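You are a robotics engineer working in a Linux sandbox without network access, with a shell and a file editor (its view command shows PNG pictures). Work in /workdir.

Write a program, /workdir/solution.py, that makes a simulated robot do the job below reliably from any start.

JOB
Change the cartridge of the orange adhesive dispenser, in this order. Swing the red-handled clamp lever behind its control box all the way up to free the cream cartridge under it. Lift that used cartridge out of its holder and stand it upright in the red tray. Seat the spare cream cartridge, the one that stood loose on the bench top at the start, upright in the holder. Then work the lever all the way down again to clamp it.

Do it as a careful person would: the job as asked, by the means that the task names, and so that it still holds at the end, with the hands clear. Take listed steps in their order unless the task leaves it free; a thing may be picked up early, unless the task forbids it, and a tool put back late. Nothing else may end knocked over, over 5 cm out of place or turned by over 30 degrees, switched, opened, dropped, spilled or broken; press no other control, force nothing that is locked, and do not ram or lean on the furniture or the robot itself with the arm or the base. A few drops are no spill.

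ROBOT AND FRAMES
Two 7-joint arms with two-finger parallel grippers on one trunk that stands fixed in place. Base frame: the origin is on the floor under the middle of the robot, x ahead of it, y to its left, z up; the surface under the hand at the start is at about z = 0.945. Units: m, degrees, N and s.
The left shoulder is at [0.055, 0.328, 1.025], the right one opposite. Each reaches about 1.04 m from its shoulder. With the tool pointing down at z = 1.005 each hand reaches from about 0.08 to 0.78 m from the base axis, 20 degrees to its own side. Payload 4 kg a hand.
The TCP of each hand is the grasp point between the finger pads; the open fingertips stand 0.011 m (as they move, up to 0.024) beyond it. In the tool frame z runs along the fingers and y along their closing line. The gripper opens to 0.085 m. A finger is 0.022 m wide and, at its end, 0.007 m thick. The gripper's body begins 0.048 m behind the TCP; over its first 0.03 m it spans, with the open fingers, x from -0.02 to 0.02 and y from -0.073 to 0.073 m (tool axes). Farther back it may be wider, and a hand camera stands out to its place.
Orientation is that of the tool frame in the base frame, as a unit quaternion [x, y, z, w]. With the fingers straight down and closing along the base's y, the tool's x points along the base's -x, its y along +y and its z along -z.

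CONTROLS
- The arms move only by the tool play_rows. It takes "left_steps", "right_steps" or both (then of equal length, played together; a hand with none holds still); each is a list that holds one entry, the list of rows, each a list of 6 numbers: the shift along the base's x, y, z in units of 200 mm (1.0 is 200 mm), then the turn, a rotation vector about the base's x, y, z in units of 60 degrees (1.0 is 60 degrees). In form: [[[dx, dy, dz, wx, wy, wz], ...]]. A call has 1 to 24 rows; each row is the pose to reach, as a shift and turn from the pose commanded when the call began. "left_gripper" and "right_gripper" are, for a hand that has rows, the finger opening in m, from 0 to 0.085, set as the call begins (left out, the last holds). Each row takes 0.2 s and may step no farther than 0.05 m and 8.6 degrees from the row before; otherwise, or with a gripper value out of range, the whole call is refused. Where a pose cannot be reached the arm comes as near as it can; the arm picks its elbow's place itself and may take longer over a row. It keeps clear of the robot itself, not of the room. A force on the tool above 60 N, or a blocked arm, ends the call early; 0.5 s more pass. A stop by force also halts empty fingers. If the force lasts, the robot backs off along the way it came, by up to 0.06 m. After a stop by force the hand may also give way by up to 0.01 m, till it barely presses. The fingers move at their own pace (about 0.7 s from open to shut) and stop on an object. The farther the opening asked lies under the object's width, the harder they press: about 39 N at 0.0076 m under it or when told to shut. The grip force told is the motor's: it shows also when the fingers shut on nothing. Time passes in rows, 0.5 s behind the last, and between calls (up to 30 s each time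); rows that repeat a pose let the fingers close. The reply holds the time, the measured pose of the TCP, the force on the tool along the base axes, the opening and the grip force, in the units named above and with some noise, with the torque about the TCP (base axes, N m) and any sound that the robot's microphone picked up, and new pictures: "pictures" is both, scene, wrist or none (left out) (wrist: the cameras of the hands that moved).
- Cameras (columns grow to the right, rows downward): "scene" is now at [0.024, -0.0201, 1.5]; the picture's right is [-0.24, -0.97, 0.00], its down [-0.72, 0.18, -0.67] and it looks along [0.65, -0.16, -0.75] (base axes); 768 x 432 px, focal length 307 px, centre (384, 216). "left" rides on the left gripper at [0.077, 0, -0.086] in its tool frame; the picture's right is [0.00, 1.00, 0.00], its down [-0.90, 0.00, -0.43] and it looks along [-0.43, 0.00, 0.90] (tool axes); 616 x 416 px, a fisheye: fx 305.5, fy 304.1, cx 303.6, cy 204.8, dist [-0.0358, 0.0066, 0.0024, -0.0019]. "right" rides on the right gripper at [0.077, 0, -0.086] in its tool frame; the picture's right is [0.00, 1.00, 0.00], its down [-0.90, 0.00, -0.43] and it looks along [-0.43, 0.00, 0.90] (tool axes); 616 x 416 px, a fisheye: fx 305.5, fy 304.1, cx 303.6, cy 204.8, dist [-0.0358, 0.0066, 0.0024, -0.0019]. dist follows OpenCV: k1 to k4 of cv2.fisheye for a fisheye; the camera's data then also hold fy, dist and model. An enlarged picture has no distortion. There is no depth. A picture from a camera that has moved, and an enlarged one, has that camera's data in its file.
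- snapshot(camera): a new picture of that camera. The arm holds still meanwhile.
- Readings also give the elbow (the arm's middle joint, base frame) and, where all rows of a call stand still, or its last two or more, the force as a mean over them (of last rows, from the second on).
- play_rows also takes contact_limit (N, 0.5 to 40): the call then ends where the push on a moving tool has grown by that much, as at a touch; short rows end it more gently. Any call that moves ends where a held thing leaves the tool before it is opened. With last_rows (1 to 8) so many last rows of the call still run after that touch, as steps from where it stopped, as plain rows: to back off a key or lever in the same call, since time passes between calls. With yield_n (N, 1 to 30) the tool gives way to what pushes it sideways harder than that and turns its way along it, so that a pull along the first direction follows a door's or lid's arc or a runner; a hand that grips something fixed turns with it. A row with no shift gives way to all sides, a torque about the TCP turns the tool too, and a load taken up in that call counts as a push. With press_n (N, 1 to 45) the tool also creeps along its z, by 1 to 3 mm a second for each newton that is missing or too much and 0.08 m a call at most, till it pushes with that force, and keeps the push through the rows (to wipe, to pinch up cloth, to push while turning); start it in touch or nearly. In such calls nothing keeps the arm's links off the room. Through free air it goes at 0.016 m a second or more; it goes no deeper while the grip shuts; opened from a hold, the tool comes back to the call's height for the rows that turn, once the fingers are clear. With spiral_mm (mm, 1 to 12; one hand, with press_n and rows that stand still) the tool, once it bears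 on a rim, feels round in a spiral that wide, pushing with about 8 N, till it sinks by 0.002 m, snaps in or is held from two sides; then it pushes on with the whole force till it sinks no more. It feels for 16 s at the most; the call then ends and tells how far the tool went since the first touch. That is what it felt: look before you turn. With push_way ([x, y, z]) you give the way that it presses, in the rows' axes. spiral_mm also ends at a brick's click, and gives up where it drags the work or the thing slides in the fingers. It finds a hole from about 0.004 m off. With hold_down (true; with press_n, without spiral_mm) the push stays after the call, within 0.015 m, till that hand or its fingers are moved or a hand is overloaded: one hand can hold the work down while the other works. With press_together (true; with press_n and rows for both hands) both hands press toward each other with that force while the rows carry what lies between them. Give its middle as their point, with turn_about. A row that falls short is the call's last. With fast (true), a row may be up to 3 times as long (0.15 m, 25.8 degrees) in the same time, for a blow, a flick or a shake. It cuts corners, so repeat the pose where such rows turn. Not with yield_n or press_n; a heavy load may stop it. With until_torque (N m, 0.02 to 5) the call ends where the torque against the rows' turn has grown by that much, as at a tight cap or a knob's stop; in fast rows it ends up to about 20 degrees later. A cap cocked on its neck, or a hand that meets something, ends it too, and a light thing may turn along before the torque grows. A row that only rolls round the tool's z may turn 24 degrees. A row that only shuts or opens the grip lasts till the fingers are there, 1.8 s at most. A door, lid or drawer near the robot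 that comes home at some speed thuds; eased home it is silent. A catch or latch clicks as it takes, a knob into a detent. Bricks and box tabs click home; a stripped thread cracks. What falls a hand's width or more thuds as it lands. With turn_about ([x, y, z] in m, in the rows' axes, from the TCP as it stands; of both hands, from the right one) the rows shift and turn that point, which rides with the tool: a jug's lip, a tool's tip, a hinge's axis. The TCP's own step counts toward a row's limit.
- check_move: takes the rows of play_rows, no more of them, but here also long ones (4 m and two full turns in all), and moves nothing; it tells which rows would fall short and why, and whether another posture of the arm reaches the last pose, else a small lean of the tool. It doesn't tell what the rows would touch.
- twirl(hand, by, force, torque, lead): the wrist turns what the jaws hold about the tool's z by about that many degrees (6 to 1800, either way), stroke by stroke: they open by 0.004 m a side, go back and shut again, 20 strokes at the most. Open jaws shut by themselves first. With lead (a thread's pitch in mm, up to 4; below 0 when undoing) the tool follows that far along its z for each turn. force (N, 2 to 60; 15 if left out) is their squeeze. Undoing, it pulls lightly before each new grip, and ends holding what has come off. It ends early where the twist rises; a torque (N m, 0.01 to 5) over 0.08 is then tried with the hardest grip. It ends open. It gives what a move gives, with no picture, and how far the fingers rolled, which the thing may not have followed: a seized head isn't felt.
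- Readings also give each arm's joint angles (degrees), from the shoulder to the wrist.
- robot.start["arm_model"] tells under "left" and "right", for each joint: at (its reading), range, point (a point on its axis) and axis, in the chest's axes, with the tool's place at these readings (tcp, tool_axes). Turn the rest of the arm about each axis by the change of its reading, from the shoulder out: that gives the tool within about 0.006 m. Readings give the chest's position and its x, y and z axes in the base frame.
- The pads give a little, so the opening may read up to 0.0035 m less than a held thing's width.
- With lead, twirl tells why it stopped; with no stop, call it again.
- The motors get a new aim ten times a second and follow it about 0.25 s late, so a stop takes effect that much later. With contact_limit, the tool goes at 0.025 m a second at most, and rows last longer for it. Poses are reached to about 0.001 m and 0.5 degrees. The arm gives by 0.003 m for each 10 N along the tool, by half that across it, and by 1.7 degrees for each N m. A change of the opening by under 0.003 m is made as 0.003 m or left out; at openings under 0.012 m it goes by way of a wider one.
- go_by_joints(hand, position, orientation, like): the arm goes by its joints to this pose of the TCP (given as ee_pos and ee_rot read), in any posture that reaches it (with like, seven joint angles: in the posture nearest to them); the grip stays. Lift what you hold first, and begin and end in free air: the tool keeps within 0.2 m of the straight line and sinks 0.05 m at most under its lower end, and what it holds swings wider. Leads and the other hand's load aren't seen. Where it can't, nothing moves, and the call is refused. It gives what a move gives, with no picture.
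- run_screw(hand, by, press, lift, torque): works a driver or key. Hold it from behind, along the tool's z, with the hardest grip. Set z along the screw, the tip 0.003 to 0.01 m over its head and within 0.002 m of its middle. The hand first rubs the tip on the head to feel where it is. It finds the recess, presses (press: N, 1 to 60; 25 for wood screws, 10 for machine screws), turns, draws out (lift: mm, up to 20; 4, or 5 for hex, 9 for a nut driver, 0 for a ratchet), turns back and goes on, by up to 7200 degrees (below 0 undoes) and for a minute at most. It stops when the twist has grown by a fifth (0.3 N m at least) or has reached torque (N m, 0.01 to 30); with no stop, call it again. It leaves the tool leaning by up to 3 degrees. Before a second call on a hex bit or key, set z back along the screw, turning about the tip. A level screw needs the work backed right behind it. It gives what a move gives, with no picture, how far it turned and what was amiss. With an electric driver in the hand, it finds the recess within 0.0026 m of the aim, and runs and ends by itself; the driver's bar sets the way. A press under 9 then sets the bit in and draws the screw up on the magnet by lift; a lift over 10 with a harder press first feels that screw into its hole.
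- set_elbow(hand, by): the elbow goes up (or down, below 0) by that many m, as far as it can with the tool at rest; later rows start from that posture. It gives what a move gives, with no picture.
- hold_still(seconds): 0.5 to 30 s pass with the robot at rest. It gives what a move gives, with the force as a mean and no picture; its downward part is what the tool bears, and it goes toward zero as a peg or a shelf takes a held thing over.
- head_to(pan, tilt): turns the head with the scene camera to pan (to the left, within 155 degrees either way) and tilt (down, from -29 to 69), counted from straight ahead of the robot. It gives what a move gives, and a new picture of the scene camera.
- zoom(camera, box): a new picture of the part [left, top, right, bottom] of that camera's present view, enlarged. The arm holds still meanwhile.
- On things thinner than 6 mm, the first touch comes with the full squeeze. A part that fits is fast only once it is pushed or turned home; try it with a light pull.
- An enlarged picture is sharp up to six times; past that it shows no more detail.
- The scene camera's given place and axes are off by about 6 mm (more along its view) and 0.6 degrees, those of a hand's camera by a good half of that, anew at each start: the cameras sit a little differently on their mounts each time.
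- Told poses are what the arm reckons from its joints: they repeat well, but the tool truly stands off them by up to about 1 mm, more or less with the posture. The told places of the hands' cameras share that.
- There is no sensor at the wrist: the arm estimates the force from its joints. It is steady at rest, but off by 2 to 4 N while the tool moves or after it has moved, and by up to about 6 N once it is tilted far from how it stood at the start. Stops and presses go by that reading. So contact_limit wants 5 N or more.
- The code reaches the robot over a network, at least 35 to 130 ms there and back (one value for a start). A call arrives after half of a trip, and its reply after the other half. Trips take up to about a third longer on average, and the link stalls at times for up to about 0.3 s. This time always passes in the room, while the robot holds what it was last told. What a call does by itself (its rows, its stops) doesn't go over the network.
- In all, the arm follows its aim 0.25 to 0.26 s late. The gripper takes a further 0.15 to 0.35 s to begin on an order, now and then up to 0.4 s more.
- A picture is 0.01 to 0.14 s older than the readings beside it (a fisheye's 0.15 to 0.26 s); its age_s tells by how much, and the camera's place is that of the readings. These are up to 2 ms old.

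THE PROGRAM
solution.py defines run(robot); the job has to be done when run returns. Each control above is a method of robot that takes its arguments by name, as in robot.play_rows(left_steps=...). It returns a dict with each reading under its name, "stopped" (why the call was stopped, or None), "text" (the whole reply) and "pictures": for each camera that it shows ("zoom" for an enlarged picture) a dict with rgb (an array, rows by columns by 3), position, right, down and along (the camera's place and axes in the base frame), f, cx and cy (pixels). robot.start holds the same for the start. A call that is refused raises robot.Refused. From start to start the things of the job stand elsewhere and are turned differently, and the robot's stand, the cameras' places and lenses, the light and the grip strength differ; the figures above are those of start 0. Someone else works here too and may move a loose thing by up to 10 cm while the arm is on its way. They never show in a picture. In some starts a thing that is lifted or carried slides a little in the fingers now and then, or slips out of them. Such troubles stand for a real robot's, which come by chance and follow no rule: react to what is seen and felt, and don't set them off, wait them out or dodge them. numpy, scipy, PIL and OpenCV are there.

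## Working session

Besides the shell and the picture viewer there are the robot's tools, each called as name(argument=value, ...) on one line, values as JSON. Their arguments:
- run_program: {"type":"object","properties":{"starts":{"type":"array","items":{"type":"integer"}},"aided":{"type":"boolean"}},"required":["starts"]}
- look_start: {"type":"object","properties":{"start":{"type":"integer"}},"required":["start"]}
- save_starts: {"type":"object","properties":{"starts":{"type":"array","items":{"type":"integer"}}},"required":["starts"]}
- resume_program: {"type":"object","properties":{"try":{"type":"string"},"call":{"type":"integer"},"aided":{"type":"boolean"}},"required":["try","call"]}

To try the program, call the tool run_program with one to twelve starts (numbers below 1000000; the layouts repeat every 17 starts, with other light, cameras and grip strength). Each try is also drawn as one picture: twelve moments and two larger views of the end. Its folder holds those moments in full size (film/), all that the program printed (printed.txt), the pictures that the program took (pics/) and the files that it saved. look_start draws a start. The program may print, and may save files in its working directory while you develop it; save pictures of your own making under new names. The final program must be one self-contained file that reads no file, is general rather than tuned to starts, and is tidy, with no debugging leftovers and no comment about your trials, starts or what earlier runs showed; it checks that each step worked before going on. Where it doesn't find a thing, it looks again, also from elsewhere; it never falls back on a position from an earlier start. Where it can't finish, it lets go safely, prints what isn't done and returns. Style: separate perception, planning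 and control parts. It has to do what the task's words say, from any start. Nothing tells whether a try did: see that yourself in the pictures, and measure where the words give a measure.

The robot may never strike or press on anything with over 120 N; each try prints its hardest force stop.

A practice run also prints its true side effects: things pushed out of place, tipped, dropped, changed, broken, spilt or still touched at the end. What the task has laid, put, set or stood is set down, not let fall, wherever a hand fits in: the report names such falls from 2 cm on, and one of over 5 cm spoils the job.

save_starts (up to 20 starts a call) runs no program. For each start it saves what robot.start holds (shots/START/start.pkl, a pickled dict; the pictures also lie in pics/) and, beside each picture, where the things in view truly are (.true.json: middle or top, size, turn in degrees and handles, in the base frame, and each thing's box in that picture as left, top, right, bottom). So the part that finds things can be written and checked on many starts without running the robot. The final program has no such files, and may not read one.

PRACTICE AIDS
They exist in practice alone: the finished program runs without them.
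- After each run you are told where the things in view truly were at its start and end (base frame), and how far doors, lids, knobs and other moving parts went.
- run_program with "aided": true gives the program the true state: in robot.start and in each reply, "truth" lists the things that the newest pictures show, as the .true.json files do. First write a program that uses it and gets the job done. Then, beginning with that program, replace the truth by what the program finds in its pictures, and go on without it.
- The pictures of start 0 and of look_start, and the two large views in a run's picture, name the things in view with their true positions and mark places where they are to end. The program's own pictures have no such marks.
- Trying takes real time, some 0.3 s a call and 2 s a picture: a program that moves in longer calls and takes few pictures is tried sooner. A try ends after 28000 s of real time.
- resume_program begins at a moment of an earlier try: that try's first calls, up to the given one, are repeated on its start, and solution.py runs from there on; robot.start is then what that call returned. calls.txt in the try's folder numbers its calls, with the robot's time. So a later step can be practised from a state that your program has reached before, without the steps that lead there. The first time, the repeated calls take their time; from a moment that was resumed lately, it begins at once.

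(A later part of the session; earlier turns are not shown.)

```bash
cd /workdir; ls; wc -l src/*.py; cat dev/build.py; cat src/f_job.py
```

```text
dev
pics
runs
shots
solution.py
src
src_bak1
src_bak2
start0
  155 src/a_geometry.py
   79 src/b_shapes.py
  434 src/c_perception.py
  322 src/d_planning.py
  124 src/e_control.py
  360 src/f_job.py
 1474 total
import glob,sys
src=''.join(open(f).read() for f in sorted(glob.glob('/workdir/src/[a-y]_*.py'))).rstrip()+'\n'
open('/workdir/dev/sol.py','w').write(src)
if len(sys.argv)>1:
    extra=''.join(open('/workdir/dev/'+a).read() for a in sys.argv[1:] if a!='final')
    open('/workdir/solution.py','w').write(src+extra)
# ======================================================================================
# The job
# ======================================================================================

STEPS = ["swing the lever up", "stand the used cartridge in the tray", "seat the spare cartridge", "clamp it"]
MOST_STEPS, LEVER_TOLERANCE = 40, 2
NARROW = 0.008          # with less room than this the hand feels its way

# Where each hand waits, with joint angles that tell the arm's posture there.
LEFT_PARKED, LEFT_POSTURE = Pose([-0.285, 0.917, 1.25], hand_rotation(120, 35, 90)), [-120, 30, 0, 40, 0, 77, 90]
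HOME, HOME_POSTURE = Pose([0.35, -0.22, 1.235], hand_rotation(-10, 10)), [25, 0, 0, 80, 5, 100, 145]

# Hand poses for the first looks, and for close looks at the dispenser (in its frame).
SURVEY = [Pose([x, y, 1.22], hand_rotation(-5, lean)) for x, y, lean in
          [(0.40, -0.18, 22), (0.40, 0.0, 22), (0.38, 0.16, 22), (0.32, -0.05, 10), (0.40, -0.34, 22), (0.47, -0.15, 28)]]
CLOSE_LOOKS = [Pose([-0.09, 0, 0.28], hand_rotation(0, 28)), Pose([-0.06, -0.11, 0.28], hand_rotation(15, 30, -100))]

# Places to look at, in the dispenser's frame: the bench in front of it, and the nooks around it.
BENCH_PLACES = np.array([[-0.38, y, 0] for y in (0.20, -0.05, 0.40, -0.25, 0.08, 0.30, -0.15)])
NOOKS = np.array([[-0.06, -0.10, 0], [-0.08, 0.04, 0], [0.10, -0.05, 0], [-0.10, 0.20, 0.05], [-0.20, -0.15, 0],
                  [-0.20, -0.30, 0.07], [0.0, -0.28, 0], [-0.15, 0.38, 0], [-0.18, 0, 0.18]])
EITHER_SIDE = np.array([-0.05 * Y, 0.05 * Y])


class Job:
    """Carries out the steps; each one looks before it acts and checks its result."""

    def __init__(self, robot):
        self.arm, self.idle_arm = Arm(robot, "right"), Arm(robot, "left")
        self.scene, self.mount, self.palette = None, np.zeros(6), None
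        self.held, self.grip, self.origin, self.tried = None, None, None, []
        self.surveyed, self.lever_raised, self.set_down, self.tray_checked = False, False, set(), False

    # ---- looking and getting about

    def look(self):
        """A view from where the hand is; if it holds a cartridge, that is measured too."""
        picture = self.arm.picture()
        self.palette = self.palette or Palette(picture["rgb"])
        view = View(picture, self.arm.pose, self.arm.opening, self.mount, self.palette)
        if self.held:
            expected = squared(self.grip) if self.arm.opening < CARTRIDGE_WIDTH + 0.003 else self.grip
            grip = find_grip(view.behind(self.scene.pockets()), expected)
            if grip is None:
                raise Setback("the cartridge cannot be made out in the fingers")
            self.grip, self.scene.cartridges[self.held] = grip, view.tool @ grip
            view = view.behind(placed(CARTRIDGE, view.tool @ grip))
        return view.behind(self.scene.housings()) if self.scene else view

    def space(self):
        """The room that the hand has, with what it holds."""
        points = hand_points(round(self.arm.opening, 3))
        if self.held:
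            points = np.vstack([points, load_points(self.grip, slides=(0, 0.012))])
        return Space(points, self.scene.obstacles(without=self.held))

    def travel(self, goal, onward=()):
        """Goes to the goal if there is a clear way from which the arm also reaches the onward poses."""
        arm, space = self.arm, self.space()
        ways = routes(arm.pose, goal, space, floor=self.scene.bench + (0.33 if self.scene.lost else 0.16))
        way = next((way for way in itertools.islice(ways, 3) if arm.reaches([*way, *onward])), None)
        if way is None:
            return False
        legs = [(space.room(between(start, end, 0.015, 6)) < NARROW, end) for start, end in zip([arm.pose, *way], way)]
        for narrow, group in itertools.groupby(legs, key=lambda leg: leg[0]):
            arm.follow([end for _, end in group], carefully=narrow)
        return True

    def go_home(self):
        """Brings the empty hand up and back, and the arm into its usual posture."""
        if self.travel(HOME) or self.travel(raised(self.arm.pose, HOME.p[2])):
            self.arm.change_posture(HOME, HOME_POSTURE)
        else:
            self.arm.back_off()

    def looks_at(self, targets):
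        """Yields a view of each target that the hand can get a sight of."""
        for target in targets:
            lowest = self.scene.bench + (0.35 if self.scene.lost else 0.29)
            poses = viewpoints(self.scene, target, self.arm.pose, self.space(), lowest)
            if any(self.travel(pose) for pose in itertools.islice(poses, 6)):
                yield self.look()

    def line_up(self, plans_from, observe):
        """Brings the hand to where the best plan begins, anew until a look from there confirms that plan."""
        last = None
        for looks in itertools.count():
            plans = itertools.islice(plans_from(last.ready if last else self.arm.pose), 16)
            plan = next((plan for plan in plans if self.travel(plan.ready, [plan.work, plan.after])), None)
            if plan is None:
                raise Setback("the hand finds no clear way")
            if looks == 4 or (last and plan.work.near(last.work, 0.015, 8)):
                return plan
            last = plan
            observe()

    # ---- finding things

    def survey(self):
        for arm, pose, posture in [(self.idle_arm, LEFT_PARKED, LEFT_POSTURE), (self.arm, HOME, HOME_POSTURE)]:
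            arm.follow([Pose([*arm.pose.p[:2], pose.p[2]], arm.pose.R)])
            arm.change_posture(pose, posture)
        self.scene, views = None, []
        for pose in SURVEY:
            self.arm.follow([pose])
            views.append(self.look())
            station = find_station(views) if len(views) > 1 else None
            if station:
                self.scene = Scene(station)
                break
        else:
            raise Failure("the dispenser with its clamped cartridge was not found")
        views = [view.behind(self.scene.housings()) for view in views]
        self.find_loose_things(list(views))
        self.measure_station(views)
        self.surveyed = True

    def find_loose_things(self, views):
        scene = self.scene
        for view in self.looks_at(scene.station(BENCH_PLACES)):
            views.append(view)
            if not scene.update_tray([view]):
                scene.update_tray(views)
            for pose in scene.new_cartridges(views, standing=True) or scene.new_cartridges([view], standing=True):
                if apart(pose, scene.station) > 0.08:
                    scene.cartridges.setdefault("spare", pose)
            if scene.tray and "spare" in scene.cartridges:
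                return
        raise Failure("the spare cartridge was not found" if scene.tray else "the tray was not found")

    def measure_station(self, views):
        """Fixes the dispenser's pose, and with it the camera's mounting, from close by."""
        scene = self.scene
        for pose in [*(scene.station @ look for look in CLOSE_LOOKS), on_handle(scene.station, 0).backed(STANDOFF)]:
            if self.travel(raised(pose, pose.p[2])):
                views.append(self.look())
                fit = fit_station(views, scene.station, self.mount)
                if fit.support < 0.5:
                    raise Setback("the dispenser does not look as expected")
                scene.station, self.mount = fit.value
                scene.cartridges["used"] = scene.station

    def see_tray(self, views=()):
        """Measures the tray anew, from the given views or else from wherever it shows."""
        scene = self.scene
        others = self.looks_at([scene.tray.p, *scene.station(BENCH_PLACES)])
        if not any(scene.update_tray([view]) for view in itertools.chain(views, others)):
            raise Failure("the tray was not found again")

    def see_cartridge(self, name, views=()):
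        """Measures a cartridge anew, from the given views or else from above; if it does not show, it is lost."""
        scene = self.scene
        others = self.looks_at(scene.cartridges[name](CARTRIDGE_MIDDLE) + EITHER_SIDE)
        if not any(scene.update_cartridge(name, view) for view in itertools.chain(views, others)):
            scene.lost.add(name)
            raise Setback(f"the {name} cartridge is not where it was")

    def search(self):
        """Looks round for the lost cartridges, however they lie, and closely at each that shows."""
        scene, views, found = self.scene, [], []
        for name in set(scene.cartridges) - scene.lost:
            if scene.lever > LEVER_UP / 2:
                self.see_cartridge(name)
        last = np.array([*scene.cartridges[min(scene.lost)](CARTRIDGE_MIDDLE)[:2], scene.bench + 0.03])
        places = sorted(scene.station(np.vstack([BENCH_PLACES, NOOKS])), key=lambda place: length(place - last))
        for view in self.looks_at([last, *places]):
            views.append(view)
            for hint in scene.new_cartridges(views[-3:], standing=False, besides=found)[:2]:
                if len(found) < len(scene.lost):
                    close = list(self.looks_at(hint(CARTRIDGE_MIDDLE) + EITHER_SIDE))
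                    found += scene.new_cartridges([*close, view], standing=False, besides=found)[:1]
            if len(found) >= len(scene.lost):
                scene.identify(found)
                return self.see_tray()
        raise Failure(f"the {' and the '.join(scene.lost)} cartridge was not found again")

    # ---- the lever

    def see_lever(self):
        """Measures the lever's angle from in front of its handle, or else from further off."""
        scene = self.scene
        for angle, distance in [(scene.lever, STANDOFF), (scene.lever, 1.6 * STANDOFF), (LEVER_UP / 2, 2 * STANDOFF)]:
            if self.travel(on_handle(scene.station, angle).backed(distance)):
                seen = lever_angle(self.look(), scene.station)
                if seen is not None:
                    scene.lever = seen
                    return
        raise Setback("the lever cannot be made out")

    def swing_lever(self, target):
        """Leads the handle between loosely shut fingers along its arc and presses it against the stop."""
        arm, scene = self.arm, self.scene
        arm.set_fingers(AROUND_HANDLE)
        self.see_lever()
        for push in (10, 20, 30, 40):
            if abs(scene.lever - target) < LEVER_TOLERANCE:
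                return
            start, way = scene.lever, np.sign(target - scene.lever)
            at_handle = on_handle(scene.station, start)
            if not self.travel(at_handle.backed(STANDOFF), [at_handle]):
                raise Setback("the hand finds no clear way to the lever")
            if arm.feel(at_handle, 12):
                arm.set_fingers(CAGING_HANDLE)
                if arm.play([on_handle(scene.station, angle) for angle in np.arange(start, target - 6 * way, 3 * way)]):
                    arm.play([on_handle(scene.station, target + way * past) for past in range(-4, 9, 2)
                              if way * (target - start) + past > 0], contact_limit=push)
                arm.set_fingers(AROUND_HANDLE)
                scene.lever = target
            arm.back_off()
            self.see_lever()
        if abs(scene.lever - target) >= LEVER_TOLERANCE:
            raise Failure(f"the lever stays at {scene.lever:.0f} degrees")

    # ---- the cartridges

    def pick(self, name):
        arm, scene = self.arm, self.scene
        earlier = list(self.tried)

        def plans_from(start):
            for plan in graspings(scene, name, start, earlier):
                self.tried.append(plan.work)
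                yield plan

        arm.set_fingers(AROUND_CARTRIDGE)
        plan = self.line_up(plans_from, lambda: self.see_cartridge(name, [self.look()]))
        if plan.opening != AROUND_CARTRIDGE:
            arm.set_fingers(plan.opening)
        expected = plan.work.inverse() @ scene.cartridges[name]
        grip = arm.feel(plan.work, 10) and find_grip(self.look().behind(scene.pockets()), expected)
        between_fingers = grip and length(grip(0.1 * Z) - expected(0.1 * Z)) < 0.008
        if not (between_fingers and arm.grasp(widest=np.ptp(load_points(expected)[:, 1]))):
            arm.set_fingers(plan.opening)
            arm.back_off()
            raise Setback(f"the fingers did not get round the {name} cartridge")
        self.held, self.grip, self.origin = name, grip, scene.cartridges[name].p
        self.set_down.discard(name)
        if not (arm.feel(plan.after, 25) and arm.pose.near(plan.after, 0.01, 4)):
            arm.feel(plan.work, 8)
            self.let_go()
            raise Setback(f"the {name} cartridge does not come free")
        self.look()

    def placings(self, start, stages):
        """The best few plans of each stage for the cartridge in the hand."""
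        space = Space(hand_points(AROUND_CARTRIDGE), self.scene.obstacles(without=self.held))
        for stage in stages:
            targets = destinations(self.scene, self.held, stage, self.origin)
            yield from itertools.islice(placings(space, self.grip, start, targets), 5)

    def put(self, name):
        """Sets the held cartridge where it belongs, or on a free spot if this grip does not allow that."""
        arm, scene = self.arm, self.scene

        def observe():
            view = self.look()
            if name == "used" and length((view.tool.p - scene.tray.p)[:2]) < 0.08:
                self.see_tray([view])
            return view

        for _ in range(4):
            plan = self.line_up(lambda start: self.placings(start, STAGES), observe)
            target = plan.work @ self.grip
            arm.feel(plan.work.shifted(-0.012 * Z), 8)
            self.look()
            reached = scene.cartridges[name]
            if (reached(CARTRIDGE_MIDDLE) - target(CARTRIDGE_MIDDLE))[2] < 0.005 and reached.gap(target)[1] < 8:
                self.set_down.add(name)
                self.let_go()
                return self.see_cartridge(name, [observe()])
            arm.follow([plan.ready])
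        raise Setback(f"the {name} cartridge does not go down into its place")

    def let_go(self):
        name, self.held = self.held, None
        self.scene.cartridges[name] = upright_if_nearly(self.arm.pose @ self.grip)
        self.arm.set_fingers(AROUND_CARTRIDGE)
        self.arm.back_off()

    def free_hand(self):
        """After a setback: lowers what the hand still holds till it rests, lets go, and forgets where it is."""
        arm, scene = self.arm, self.scene
        if self.held is None:
            return
        try:
            if arm.loaded:
                any(self.travel(plan.ready, [plan.work]) for plan in self.placings(arm.pose, STAGES[1:]))
            if arm.squeezes:
                arm.feel(Pose([*arm.pose.p[:2], scene.bench + 0.03], arm.pose.R), 8)
        except Setback as setback:
            print(f"Setback: {setback}.")
        scene.lost.add(self.held)
        self.let_go()

    # ---- the whole

    def placed_well(self, name):
        return name in self.set_down and self.scene.in_place(name)

    def advance(self):
        """Does the first thing that is still to do; false if there is none."""
        scene = self.scene
        if not self.surveyed:
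            self.survey()
        elif scene.lost:
            self.search()
        elif not self.placed_well("spare") and abs(scene.lever - LEVER_UP) >= LEVER_TOLERANCE:
            self.swing_lever(LEVER_UP)
        elif not (self.placed_well("used") and self.placed_well("spare")):
            self.lever_raised = True
            name = "spare" if self.placed_well("used") else "used"
            self.pick(name)
            self.put(name)
        elif abs(scene.lever) >= LEVER_TOLERANCE:
            self.swing_lever(0)
        elif not self.tray_checked:
            self.see_tray()
            self.see_cartridge("used", [self.look()])
            self.tray_checked = True
        else:
            return False
        return True

    def work(self):
        upset = False
        for _ in range(MOST_STEPS):
            try:
                if self.scene and (upset or self.arm.twisted):
                    self.free_hand()
                    self.go_home()
                upset = False
                if not self.advance():
                    return
            except Setback as setback:
                print(f"Setback: {setback}.")
                upset = True
                if isinstance(setback, Slip):
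                    self.tried.clear()
        raise Failure("there were too many setbacks")

    def withdraw(self):
        """Leaves the hand empty and clear of the work."""
        if self.scene:
            self.free_hand()
            self.go_home()

    def undone(self):
        done = [self.lever_raised, self.placed_well("used"), self.placed_well("spare"),
                self.placed_well("spare") and abs(self.scene.lever) < LEVER_TOLERANCE]
        return [step for step, finished in zip(STEPS, done) if not finished]


def run(robot):
    job = Job(robot)
    for part in (job.work, job.withdraw):
        try:
            part()
        except (Failure, Setback) as problem:
            print(f"Stopped: {problem}.")
    print(f"Not done: {'; '.join(job.undone())}." if job.undone() else "The cartridge is changed and clamped.")
```

```bash
cd /workdir; cat src/e_control.py; cat dev/cfg.py; cat dev/drop.py; cat dev/dbg.py
```

```text
# ======================================================================================
# Control
# ======================================================================================

class Setback(Exception):
    """A step did not work, but a fresh attempt may."""


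class Slip(Setback):
    """The load has left the fingers."""


class Failure(Exception):
    """The job cannot go on."""


class Arm:
    """One arm with its gripper and hand camera."""

    def __init__(self, robot, side):
        self.robot, self.side, self.reading = robot, side, robot.start
        self.loaded = False

    def read(self, name):
        return self.reading[f"{self.side}_{name}"]

    @property
    def pose(self):
        return Pose(self.read("ee_pos"), Rotation.from_quat(self.read("ee_rot")).as_matrix())

    @property
    def opening(self):
        return self.read("grip_width")

    @property
    def squeezes(self):
        return self.opening > 0.015 and self.read("finger_force") > 5

    @property
    def twisted(self):
        """Whether the elbow or the wrist has wandered far from the usual posture."""
        _, _, upper_arm, _, forearm, wrist, _ = self.read("joint angles")
        return abs(upper_arm) > 70 or abs(forearm) > 70 or wrist < 0

    def ask(self, control, **arguments):
        try:
            return getattr(self.robot, control)(**arguments)
        except self.robot.Refused as refusal:
            raise Setback(f"the robot refused ({refusal})") from None

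    def order(self, control, **arguments):
        """Gives an order, keeps its readings and watches that the load stays in the fingers."""
        self.reading = self.ask(control, **arguments)
        if self.loaded and (self.opening < CARTRIDGE_WIDTH - 0.012 or "left the tool" in (self.reading["stopped"] or "")):
            self.loaded = False
            raise Slip("the cartridge slipped out of the fingers")

    def steps(self, poses):
        """The poses as rows from where the hand is; the turns are kept continuous past half a turn."""
        rows, last = [], np.zeros(3)
        for pose in poses:
            short = rotvec(pose.R @ self.pose.R.T)
            last = min((short, short - 360 * unit(short)), key=lambda way: length(way - last))
            rows.append([*((pose.p - self.pose.p) / 0.2).tolist(), *(last / 60).tolist()])
        return {f"{self.side}_steps": [rows]}

    def reaches(self, poses):
        rows = through([self.pose, *poses], 0.06, 12)
        rows = [rows[round(i)] for i in np.linspace(0, len(rows) - 1, min(len(rows), 24))]
        return "every row is in reach" in self.ask("check_move", **self.steps(rows))["text"]

    def play(self, poses, **options):
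        """Goes through closely spaced poses; tells whether it came through without a stop."""
        for first in range(0, len(poses), 20):
            bridge = between(self.pose, poses[first], 0.04, 7)[:-1]
            if len(bridge) > 3:
                raise Setback("the arm fell behind its way")
            self.order("play_rows", **self.steps(bridge + poses[first:first + 20]), **options)
            if self.reading["stopped"]:
                return False
        return True

    def follow(self, way, carefully=False):
        """Moves through free air by way of these poses, and makes sure that it has arrived."""
        step, turn_step, options = (0.01, 3, {"contact_limit": 20}) if carefully else (0.035, 6, {})
        for _ in range(3):
            rows = []
            for start, goal in zip([self.pose, *way], way):
                rows += (rows[-1:] if start.gap(goal)[0] > 0.005 else []) + between(start, goal, step, turn_step)
            if not self.play(rows, **options):
                raise Setback(f"the arm was stopped ({self.reading['stopped']})")
            way = way[-1:]
            if self.pose.near(way[0], 0.002, 1.2) or not self.pose.near(way[0], 0.03, 30):
                break
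        if not self.pose.near(way[0], 0.006, 3):
            raise Setback("the arm fell short of its aim")

    def back_off(self):
        self.play(between(self.pose, retreat(self.pose), 0.025, 6))

    def feel(self, goal, limit):
        """Moves slowly to the goal; tells whether it came there without meeting a push of that many newtons."""
        return self.play(between(self.pose, goal, 0.005, 2), contact_limit=limit)

    def set_fingers(self, opening):
        self.loaded = False
        self.order("play_rows", **self.steps([self.pose] * 2), **{f"{self.side}_gripper": opening})

    def grasp(self, widest):
        """Shuts the fingers; tells whether they hold something as wide as a cartridge, which may sit askew."""
        self.set_fingers(0.0)
        self.order("hold_still", seconds=0.6)
        self.loaded = self.squeezes and CARTRIDGE_WIDTH - 0.003 < self.opening < widest + 0.003
        return self.loaded

    def change_posture(self, goal, like):
        quaternion = Rotation.from_matrix(goal.R).as_quat().tolist()
        self.order("go_by_joints", hand=self.side, position=goal.p.tolist(), orientation=quaternion, like=like)

    def picture(self):
        self.order("hold_still", seconds=0.5)
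        return self.ask("snapshot", camera=self.side)["pictures"][self.side]


SALT=1; DROP=['used','spare']; DROP_RANGE=(0.12,0.65); MOVE=[]; MOST_STEPS=18

# ---- dev: emulated slips and moved things
_JOB=[]; _drops={}; _moves={}
_init=Job.__init__
def _init2(self,robot):
    _init(self,robot); _JOB.append(self)
    rng=np.random.default_rng(int(robot.start['pictures']['scene']['rgb'].astype(int).sum())+SALT)
    for n in DROP: _drops.setdefault(n,[]).append(rng.uniform(*DROP_RANGE))
    for n in MOVE: _moves[n]=(turn(Z,rng.uniform(0,360))@X*rng.uniform(0.04,0.10),rng.uniform(-40,40))
    dbg('DROPS',_drops,_moves)
Job.__init__=_init2
_ms=Job.measure_station
def _ms2(self,views):
    _ms(self,views); sc=self.scene
    dbg('left elbow',self.arm.reading['left_elbow'])
    for n,(d,a) in _moves.items():
        if n=='tray': sc.tray=sc.tray.shifted(d)@Pose(R=turn(Z,a))
        else: sc.cartridges[n]=sc.cartridges[n].shifted(d)@Pose(R=turn(Z,a))
Job.measure_station=_ms2
_play=Arm.play
def _play2(self,poses,**o):
    job=_JOB[0]
    if self.loaded and _drops.get(job.held):
        prev=self.pose.p
        for i,p in enumerate(poses):
            _drops[job.held][0]-=length(p.p-prev); prev=p.p
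            if _drops[job.held][0]<0:
                del _drops[job.held][0]
                if i>0: _play(self,poses[:i],**o)
                dbg('DROP',job.held,self.pose.p.round(3))
                self.reading=self.robot.play_rows(**self.steps(poses[i:i+3]),right_gripper=0.066)
                self.order('play_rows',**self.steps([self.pose]*2),right_gripper=0.0)
                return _play(self,poses[i+3:] or poses[-1:],**o)
    return _play(self,poses,**o)
Arm.play=_play2


# ---- dev harness
import io,builtins,pickle,time,traceback,os
np.set_printoptions(precision=4,suppress=True,linewidth=170)
_OUT=io.StringIO(); _LOG=[]
def dbg(*a): builtins.print(*a,file=_OUT)
def print(*a): builtins.print(*a); dbg('>>>',*a)
def _ps(p): return '%s a%s'%(p.p.round(4),attitude(p).round(0))
class _Spy:
    def __init__(s,r): s.r=r; s.start=r.start; s.Refused=r.Refused; s.truth=None
    def __getattr__(s,k):
        def f(**kw):
            rep=getattr(s.r,k)(**kw)
            if k=='snapshot': s.truth=rep.get('truth')
            elif k=='check_move':
                if 'every row' not in rep['text']: dbg('   check:',rep['text'][:200])
            elif k!='hold_still':
                dbg('   %s t%.1f n%s %s p%s F%s w%s/%s q%s %s %s'%(k[:4],rep['time_s'],len(kw.get('right_steps',[[]])[0]),{a:b for a,b in kw.items() if a in('contact_limit','right_gripper')} or '',rep['right_ee_pos'],rep['right_ft_force'],rep['right_grip_width'],rep['right_finger_force'],np.round(rep['right_joint angles']).astype(int).tolist(),rep['stopped'] or '',rep.get('sound') or ''))
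            return rep
        return f
def _trace(name):
    f=getattr(Job,name)
    def g(self,*a,**k):
        dbg(name,*[x for x in a if isinstance(x,(str,int,float))]); return f(self,*a,**k)
    setattr(Job,name,g)
for _n in 'find_loose_things measure_station search swing_lever pick put let_go free_hand go_home withdraw'.split(): _trace(_n)
_look=Job.look
def _look2(self):
    pic=self.arm.picture; 
    def p():
        d=pic(); e=dict(d); e['png']=cv2.imencode('.png',e.pop('rgb'))[1]; sc=self.scene
        _LOG.append(dict(tag=str(len(_LOG)),pic=e,truth=self.arm.robot.truth,p=self.arm.pose.p,R=self.arm.pose.R,w=self.arm.opening,mount=self.mount.copy(),held=self.held,grip=self.grip and (self.grip.p,self.grip.R),
            scene=sc and dict(station=(sc.station.p,sc.station.R),lever=sc.lever,tray=sc.tray and (sc.tray.p,sc.tray.R),cartridges={k:(v.p,v.R) for k,v in sc.cartridges.items()},lost=set(sc.lost))))
        return d
    self.arm.picture=p
    try: v=_look(self)
    finally: del self.arm.picture
    sc=self.scene; tr=self.arm.robot.truth or []
    dbg('  look',len(_LOG)-1,_ps(v.tool),'| held' if self.held else '',*([self.grip.p.round(4),'tilt %.1f'%(v.tool@self.grip).tilt] if self.held else []),'| T',[(t['centre'],t['tilt']) for t in tr if 'cartridge' in t['name']] if tr else '')
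    return v
Job.look=_look2
def _traces(name):
    f=getattr(Scene,name)
    def g(self,*a,**k):
        t=time.process_time(); r=f(self,*a,**k)
        dbg('  ',name,r if not isinstance(r,list) else [(p(.0725*Z).round(3),round(p.tilt)) for p in r],'%.1fs'%(time.process_time()-t),'' if isinstance(r,list) else (self.tray and self.tray.p.round(3)) if 'tray' in name else {k:(v(.0725*Z).round(4).tolist(),round(v.tilt),round(v.yaw)) for k,v in self.cartridges.items()}); return r
    setattr(Scene,name,g)
for _n in 'update_tray new_cartridges update_cartridge identify'.split(): _traces(_n)
_la=lever_angle
def lever_angle(*a):
    r=_la(*a); dbg('   lever',r); return r
_run=run
def run(robot):
    try: _run(_Spy(robot))
    except Exception: traceback.print_exc(file=_OUT); builtins.print(traceback.format_exc()[-600:])
    finally: pickle.dump(_LOG,open('log.pkl','wb')); open('out.txt','w').write(_OUT.getvalue())
```

```bash
cd /workdir; cat src/a_geometry.py src/b_shapes.py
```

```text
"""Changes the cartridge of the adhesive dispenser with the right arm and its hand camera.

Lengths are in metres, angles in degrees and poses in the base frame unless said otherwise.
The parts: geometry, shapes, perception, planning, control, and the job that ties them together.
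"""
import copy
import functools
import itertools
import math
from collections import namedtuple

import cv2
import numpy as np
from scipy import ndimage
from scipy.spatial import ConvexHull
from scipy.spatial.transform import Rotation

# ======================================================================================
# Geometry
# ======================================================================================

X, Y, Z = np.eye(3)


def turn(axis, degrees):
    return cv2.Rodrigues(np.asarray(axis, float) * np.radians(degrees))[0]


def rotvec(matrix):
    return np.degrees(cv2.Rodrigues(matrix)[0][:, 0])


def length(v):
    return np.sqrt(np.square(v).sum(axis=-1))


def unit(v):
    return v / np.maximum(length(v), 1e-12)[..., None]


def angle_between(a, b):
    return math.degrees(math.acos(max(-1.0, min(1.0, unit(a) @ unit(b)))))


def swing(a, b):
    """The smallest rotation that takes direction a to direction b."""
    return turn(unit(np.cross(a, b)), angle_between(a, b))


def grid(*axes):
    return np.array(list(itertools.product(*axes)), float)


class Pose:
    """A rigid placement: position p and rotation matrix R."""

    def __init__(self, p=(0, 0, 0), R=np.eye(3)):
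        self.p, self.R = np.array(p, float), np.array(R, float)

    def __matmul__(self, other):
        return Pose(self(other.p), self.R @ other.R)

    def __call__(self, points):
        return np.asarray(points, float) @ self.R.T + self.p

    def inverse(self):
        return Pose(-self.p @ self.R, self.R.T)

    def shifted(self, by):
        return Pose(self.p + by, self.R)

    def nudged(self, six):
        """Shifted and turned in its own axes."""
        return self @ Pose(six[:3], turn(six[3:], 1))

    def backed(self, distance):
        return self.shifted(-distance * self.R[:, 2])

    def gap(self, other):
        """The distance and the angle to another pose."""
        return length(self.p - other.p), length(rotvec(self.R.T @ other.R))

    def near(self, other, distance, angle):
        return bool(np.all(np.less(self.gap(other), (distance, angle))))

    @property
    def yaw(self):
        return math.degrees(math.atan2(self.R[1, 0], self.R[0, 0]))

    @property
    def tilt(self):
        return angle_between(self.R[:, 2], Z)


class Solid:
    """A convex body: its bounding planes, and points spread along its edges."""

    def __init__(self, corners, colour=None, spacing=0.004):
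        hull = ConvexHull(corners)
        self.colour, self.middle = colour, hull.points.mean(axis=0)
        self.planes = np.unique(hull.equations.round(6), axis=0)
        rows = []
        for i, around in enumerate(hull.neighbors):
            for j in around[around > i]:
                first, second = hull.equations[i, :3], hull.equations[j, :3]
                if first @ second < 0.9999:
                    a, b = hull.points[np.intersect1d(hull.simplices[i], hull.simplices[j])]
                    count = max(1, round(length(b - a) / spacing))
                    rows += [(a + (b - a) * (k + 0.5) / count, unit(b - a), first, second) for k in range(count)]
        self.edge_points, self.edge_ways, self.normals_a, self.normals_b = np.array(rows).transpose(1, 0, 2)
        self.sharp = np.sum(self.normals_a * self.normals_b, axis=1) < 0.85

    def distance(self, points):
        """A lower bound of the distance to each point; negative inside."""
        return (points @ self.planes[:, :3].T + self.planes[:, 3]).max(axis=-1)

    def surface(self, spacing=0.016):
        """Points on the edges and faces."""
        low, high = self.edge_points.min(axis=0), self.edge_points.max(axis=0)
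        inner = grid(*(np.linspace(a, b, 2 + int((b - a) / spacing)) for a, b in zip(low, high)))
        return np.vstack([self.edge_points, inner[np.abs(self.distance(inner)) < 0.002]])

    def entry(self, eye, rays, skin=0.0004):
        """How far along each ray from the eye the body begins; infinite for a miss."""
        height = self.planes[:, :3] @ eye + self.planes[:, 3] + skin
        slope = rays @ self.planes[:, :3].T
        crossing = -height / np.where(np.abs(slope) < 1e-12, 1e-12, slope)
        enter = np.where(slope < 0, crossing, 0).max(axis=-1)
        leave = np.where(slope >= 0, crossing, np.inf).min(axis=-1)
        return np.where(enter < leave, enter, np.inf)


def box(x, y, z, chamfer=0.0, **options):
    """A block that spans the three ranges."""
    corners = grid(x, y, z)
    inward = np.sign(corners.mean(axis=0) - corners)
    return Solid(np.vstack([corners + chamfer * inward * (1 - axis) for axis in np.eye(3)]), **options)


def rod(a, b, radius, sides=24, **options):
    way = unit(np.subtract(b, a))
    across = unit(np.cross(way, X if abs(way[0]) < 0.9 else Y))
    spokes = [radius * turn(way, 360 * k / sides) @ across for k in range(sides)]
    return Solid([end + spoke for end in (a, b) for spoke in spokes], **options)


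def placed(solids, pose):
    return [(solid, pose) for solid in solids]


def clearance(points, parts):
    """How far each point is from the nearest of the placed solids."""
    return np.min([solid.distance(pose.inverse()(points)) for solid, pose in parts], axis=0)


# ======================================================================================
# Shapes
# ======================================================================================

# The cartridge, about the middle of its foot.
CARTRIDGE_WIDTH = 0.056
CARTRIDGE_MIDDLE = 0.065 * Z
CAP_MIDDLE = 0.139 * Z
CARTRIDGE = [box((-0.028, 0.028), (-0.028, 0.028), (0, 0.130), 0.008, colour="pale"),
             rod((0, 0, 0.130), (0, 0, 0.145), 0.012, colour="cap")]
CARTRIDGE_POINTS = np.vstack([CARTRIDGE[0].surface()[::2], CARTRIDGE[1].edge_points[::6]])

# The tray, about the middle of its underside, x along its length.
TRAY_FLOOR, TRAY_RIM = 0.004, 0.040
TRAY_INSIDE = np.array([0.086, 0.056])
TRAY = Solid(np.vstack([grid((-0.089, 0.089), (-0.059, 0.059), [0]),
                        grid((-0.096, 0.096), (-0.066, 0.066), (TRAY_RIM - 0.005, TRAY_RIM))]), colour="red")
TRAY_WALLS = [box(side * np.array([0.088, 0.096]), (-0.066, 0.066), (0, TRAY_RIM)) for side in (-1, 1)] + \
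             [box((-0.096, 0.096), side * np.array([0.058, 0.066]), (0, TRAY_RIM)) for side in (-1, 1)]

# The dispenser, about the middle of the holder's seat, x toward the lever's post.
SEAT_HEIGHT, JAW_HEIGHT = 0.020, 0.039
JAWS = [box(side * np.array([0.032, 0.045]), (-0.018, 0.018), (0, JAW_HEIGHT), 0.002) for side in (-1, 1)] + \
       [box((-0.018, 0.018), side * np.array([0.032, 0.045]), (0, JAW_HEIGHT), 0.002) for side in (-1, 1)]
SEAT = box((-0.055, 0.090), (-0.050, 0.050), (-SEAT_HEIGHT, 0))
POST = box((0.062, 0.088), (-0.013, 0.013), (0, 0.160), 0.002)
HOLDER = [*JAWS, SEAT, POST]
CONTROL_BOX = [box((-0.232, -0.130), (-0.090, 0.070), (-SEAT_HEIGHT, 0.152)),
               box((-0.250, -0.230), (-0.093, 0.073), (0.140, 0.154)),
               box((-0.250, -0.230), (-0.075, 0.050), (0.010, 0.050))]
TURNTABLE = [box((-0.21, 0.08), (0.08, 0.30), (-SEAT_HEIGHT, 0.040)),
             rod((-0.10, 0.19, 0.040), (-0.10, 0.19, 0.056), 0.085)]
CURING_PLATE = box((-0.34, -0.08), (-0.46, -0.205), (-SEAT_HEIGHT, 0.07))
KEEP_OUT = [box((-0.09, 0.075), (0.165, 0.215), (0.15, 0.35)),      # nozzle
            box((0.040, 0.075), (0.175, 0.205), (0, 0.15)),         # its stand
            box((0.06, 0.15), (0.02, 0.20), (0.14, 0.35)),          # hose
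            box((-0.36, -0.34), (-0.29, -0.23), (0, 0.045)),        # dial of the curing plate
            box((-0.60, 0.30), (-1.0, 1.0), (-0.2, -SEAT_HEIGHT)),  # bench
            box((0.19, 0.30), (-1.0, 1.0), (0, 1.0)),               # wall
            box((-0.30, 0.19), (0.55, 1.0), (0, 0.30)),             # equipment to the left
            box((-0.30, 0.19), (-1.0, -0.46), (0, 0.20))]           # stock to the right
FREE_BENCH = grid((-0.42, -0.37, -0.32), np.arange(-0.12, 0.40, 0.05), [-SEAT_HEIGHT])

# The lever, about its pivot. Its angle counts from the clamped, level position.
PIVOT = np.array([0.075, 0, 0.175])
LEVER_UP = 100
HANDLE_MIDDLE = np.array([-0.137, -0.041, 0])
LEVER = [rod((-0.137, -0.008, 0), (-0.137, -0.074, 0), 0.0097, colour="red"),
         box((-0.147, 0.008), (-0.008, 0.008), (-0.006, 0.006), 0.0015),
         rod((-0.075, 0, -0.006), (-0.075, 0, -0.030), 0.0145)]

# The robot's trunk and left shoulder, in the base frame.
TRUNK = [rod((0, 0, 0.6), (0, 0, 1.6), 0.08, sides=12, spacing=0.1),
         rod((0.055, 0.328, 0.6), (0.055, 0.328, 1.1), 0.06, sides=12, spacing=0.1)]

# The hand, in the tool frame.
OPEN = 0.085
CAMERA_PLACE, CAMERA_SIGHT = np.array([0.077, 0, -0.086]), unit(np.array([-0.22, 0, 1]))
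PALM = [box((-0.020, 0.020), (-0.040, 0.040), (-0.078, -0.048), spacing=0.012),
        rod((0, 0, -0.078), (0, 0, -0.31), 0.046, sides=12, spacing=0.02)]
HAND_FITTINGS = [box((0.04, 0.095), (-0.022, 0.022), (-0.11, -0.08), spacing=0.01),
                 box((-0.065, 0.085), (-0.045, 0.045), (-0.15, -0.11), spacing=0.012),
                 box((-0.065, -0.04), (-0.022, 0.022), (-0.12, -0.08), spacing=0.012)]


def fingers(opening):
    inner, tip = opening / 2, 0.011 + 0.013 * np.sqrt(max(0.0, 1 - opening / OPEN))
    solids = []
    for side in (-1, 1):
        solids.append(box((-0.011, 0.011), side * (inner + np.array([0, 0.009])), (tip - 0.05, tip), spacing=0.008))
        solids.append(Solid(np.vstack([grid((-0.02, 0.02), side * (inner + np.array([0, 0.03])), [tip - 0.05]),
                                       grid((-0.02, 0.02), side * np.array([0.02, 0.066]), [-0.085])]), spacing=0.01))
    return solids


def lever_pose(station, angle):
    return station @ Pose(PIVOT, turn(Y, angle))
```

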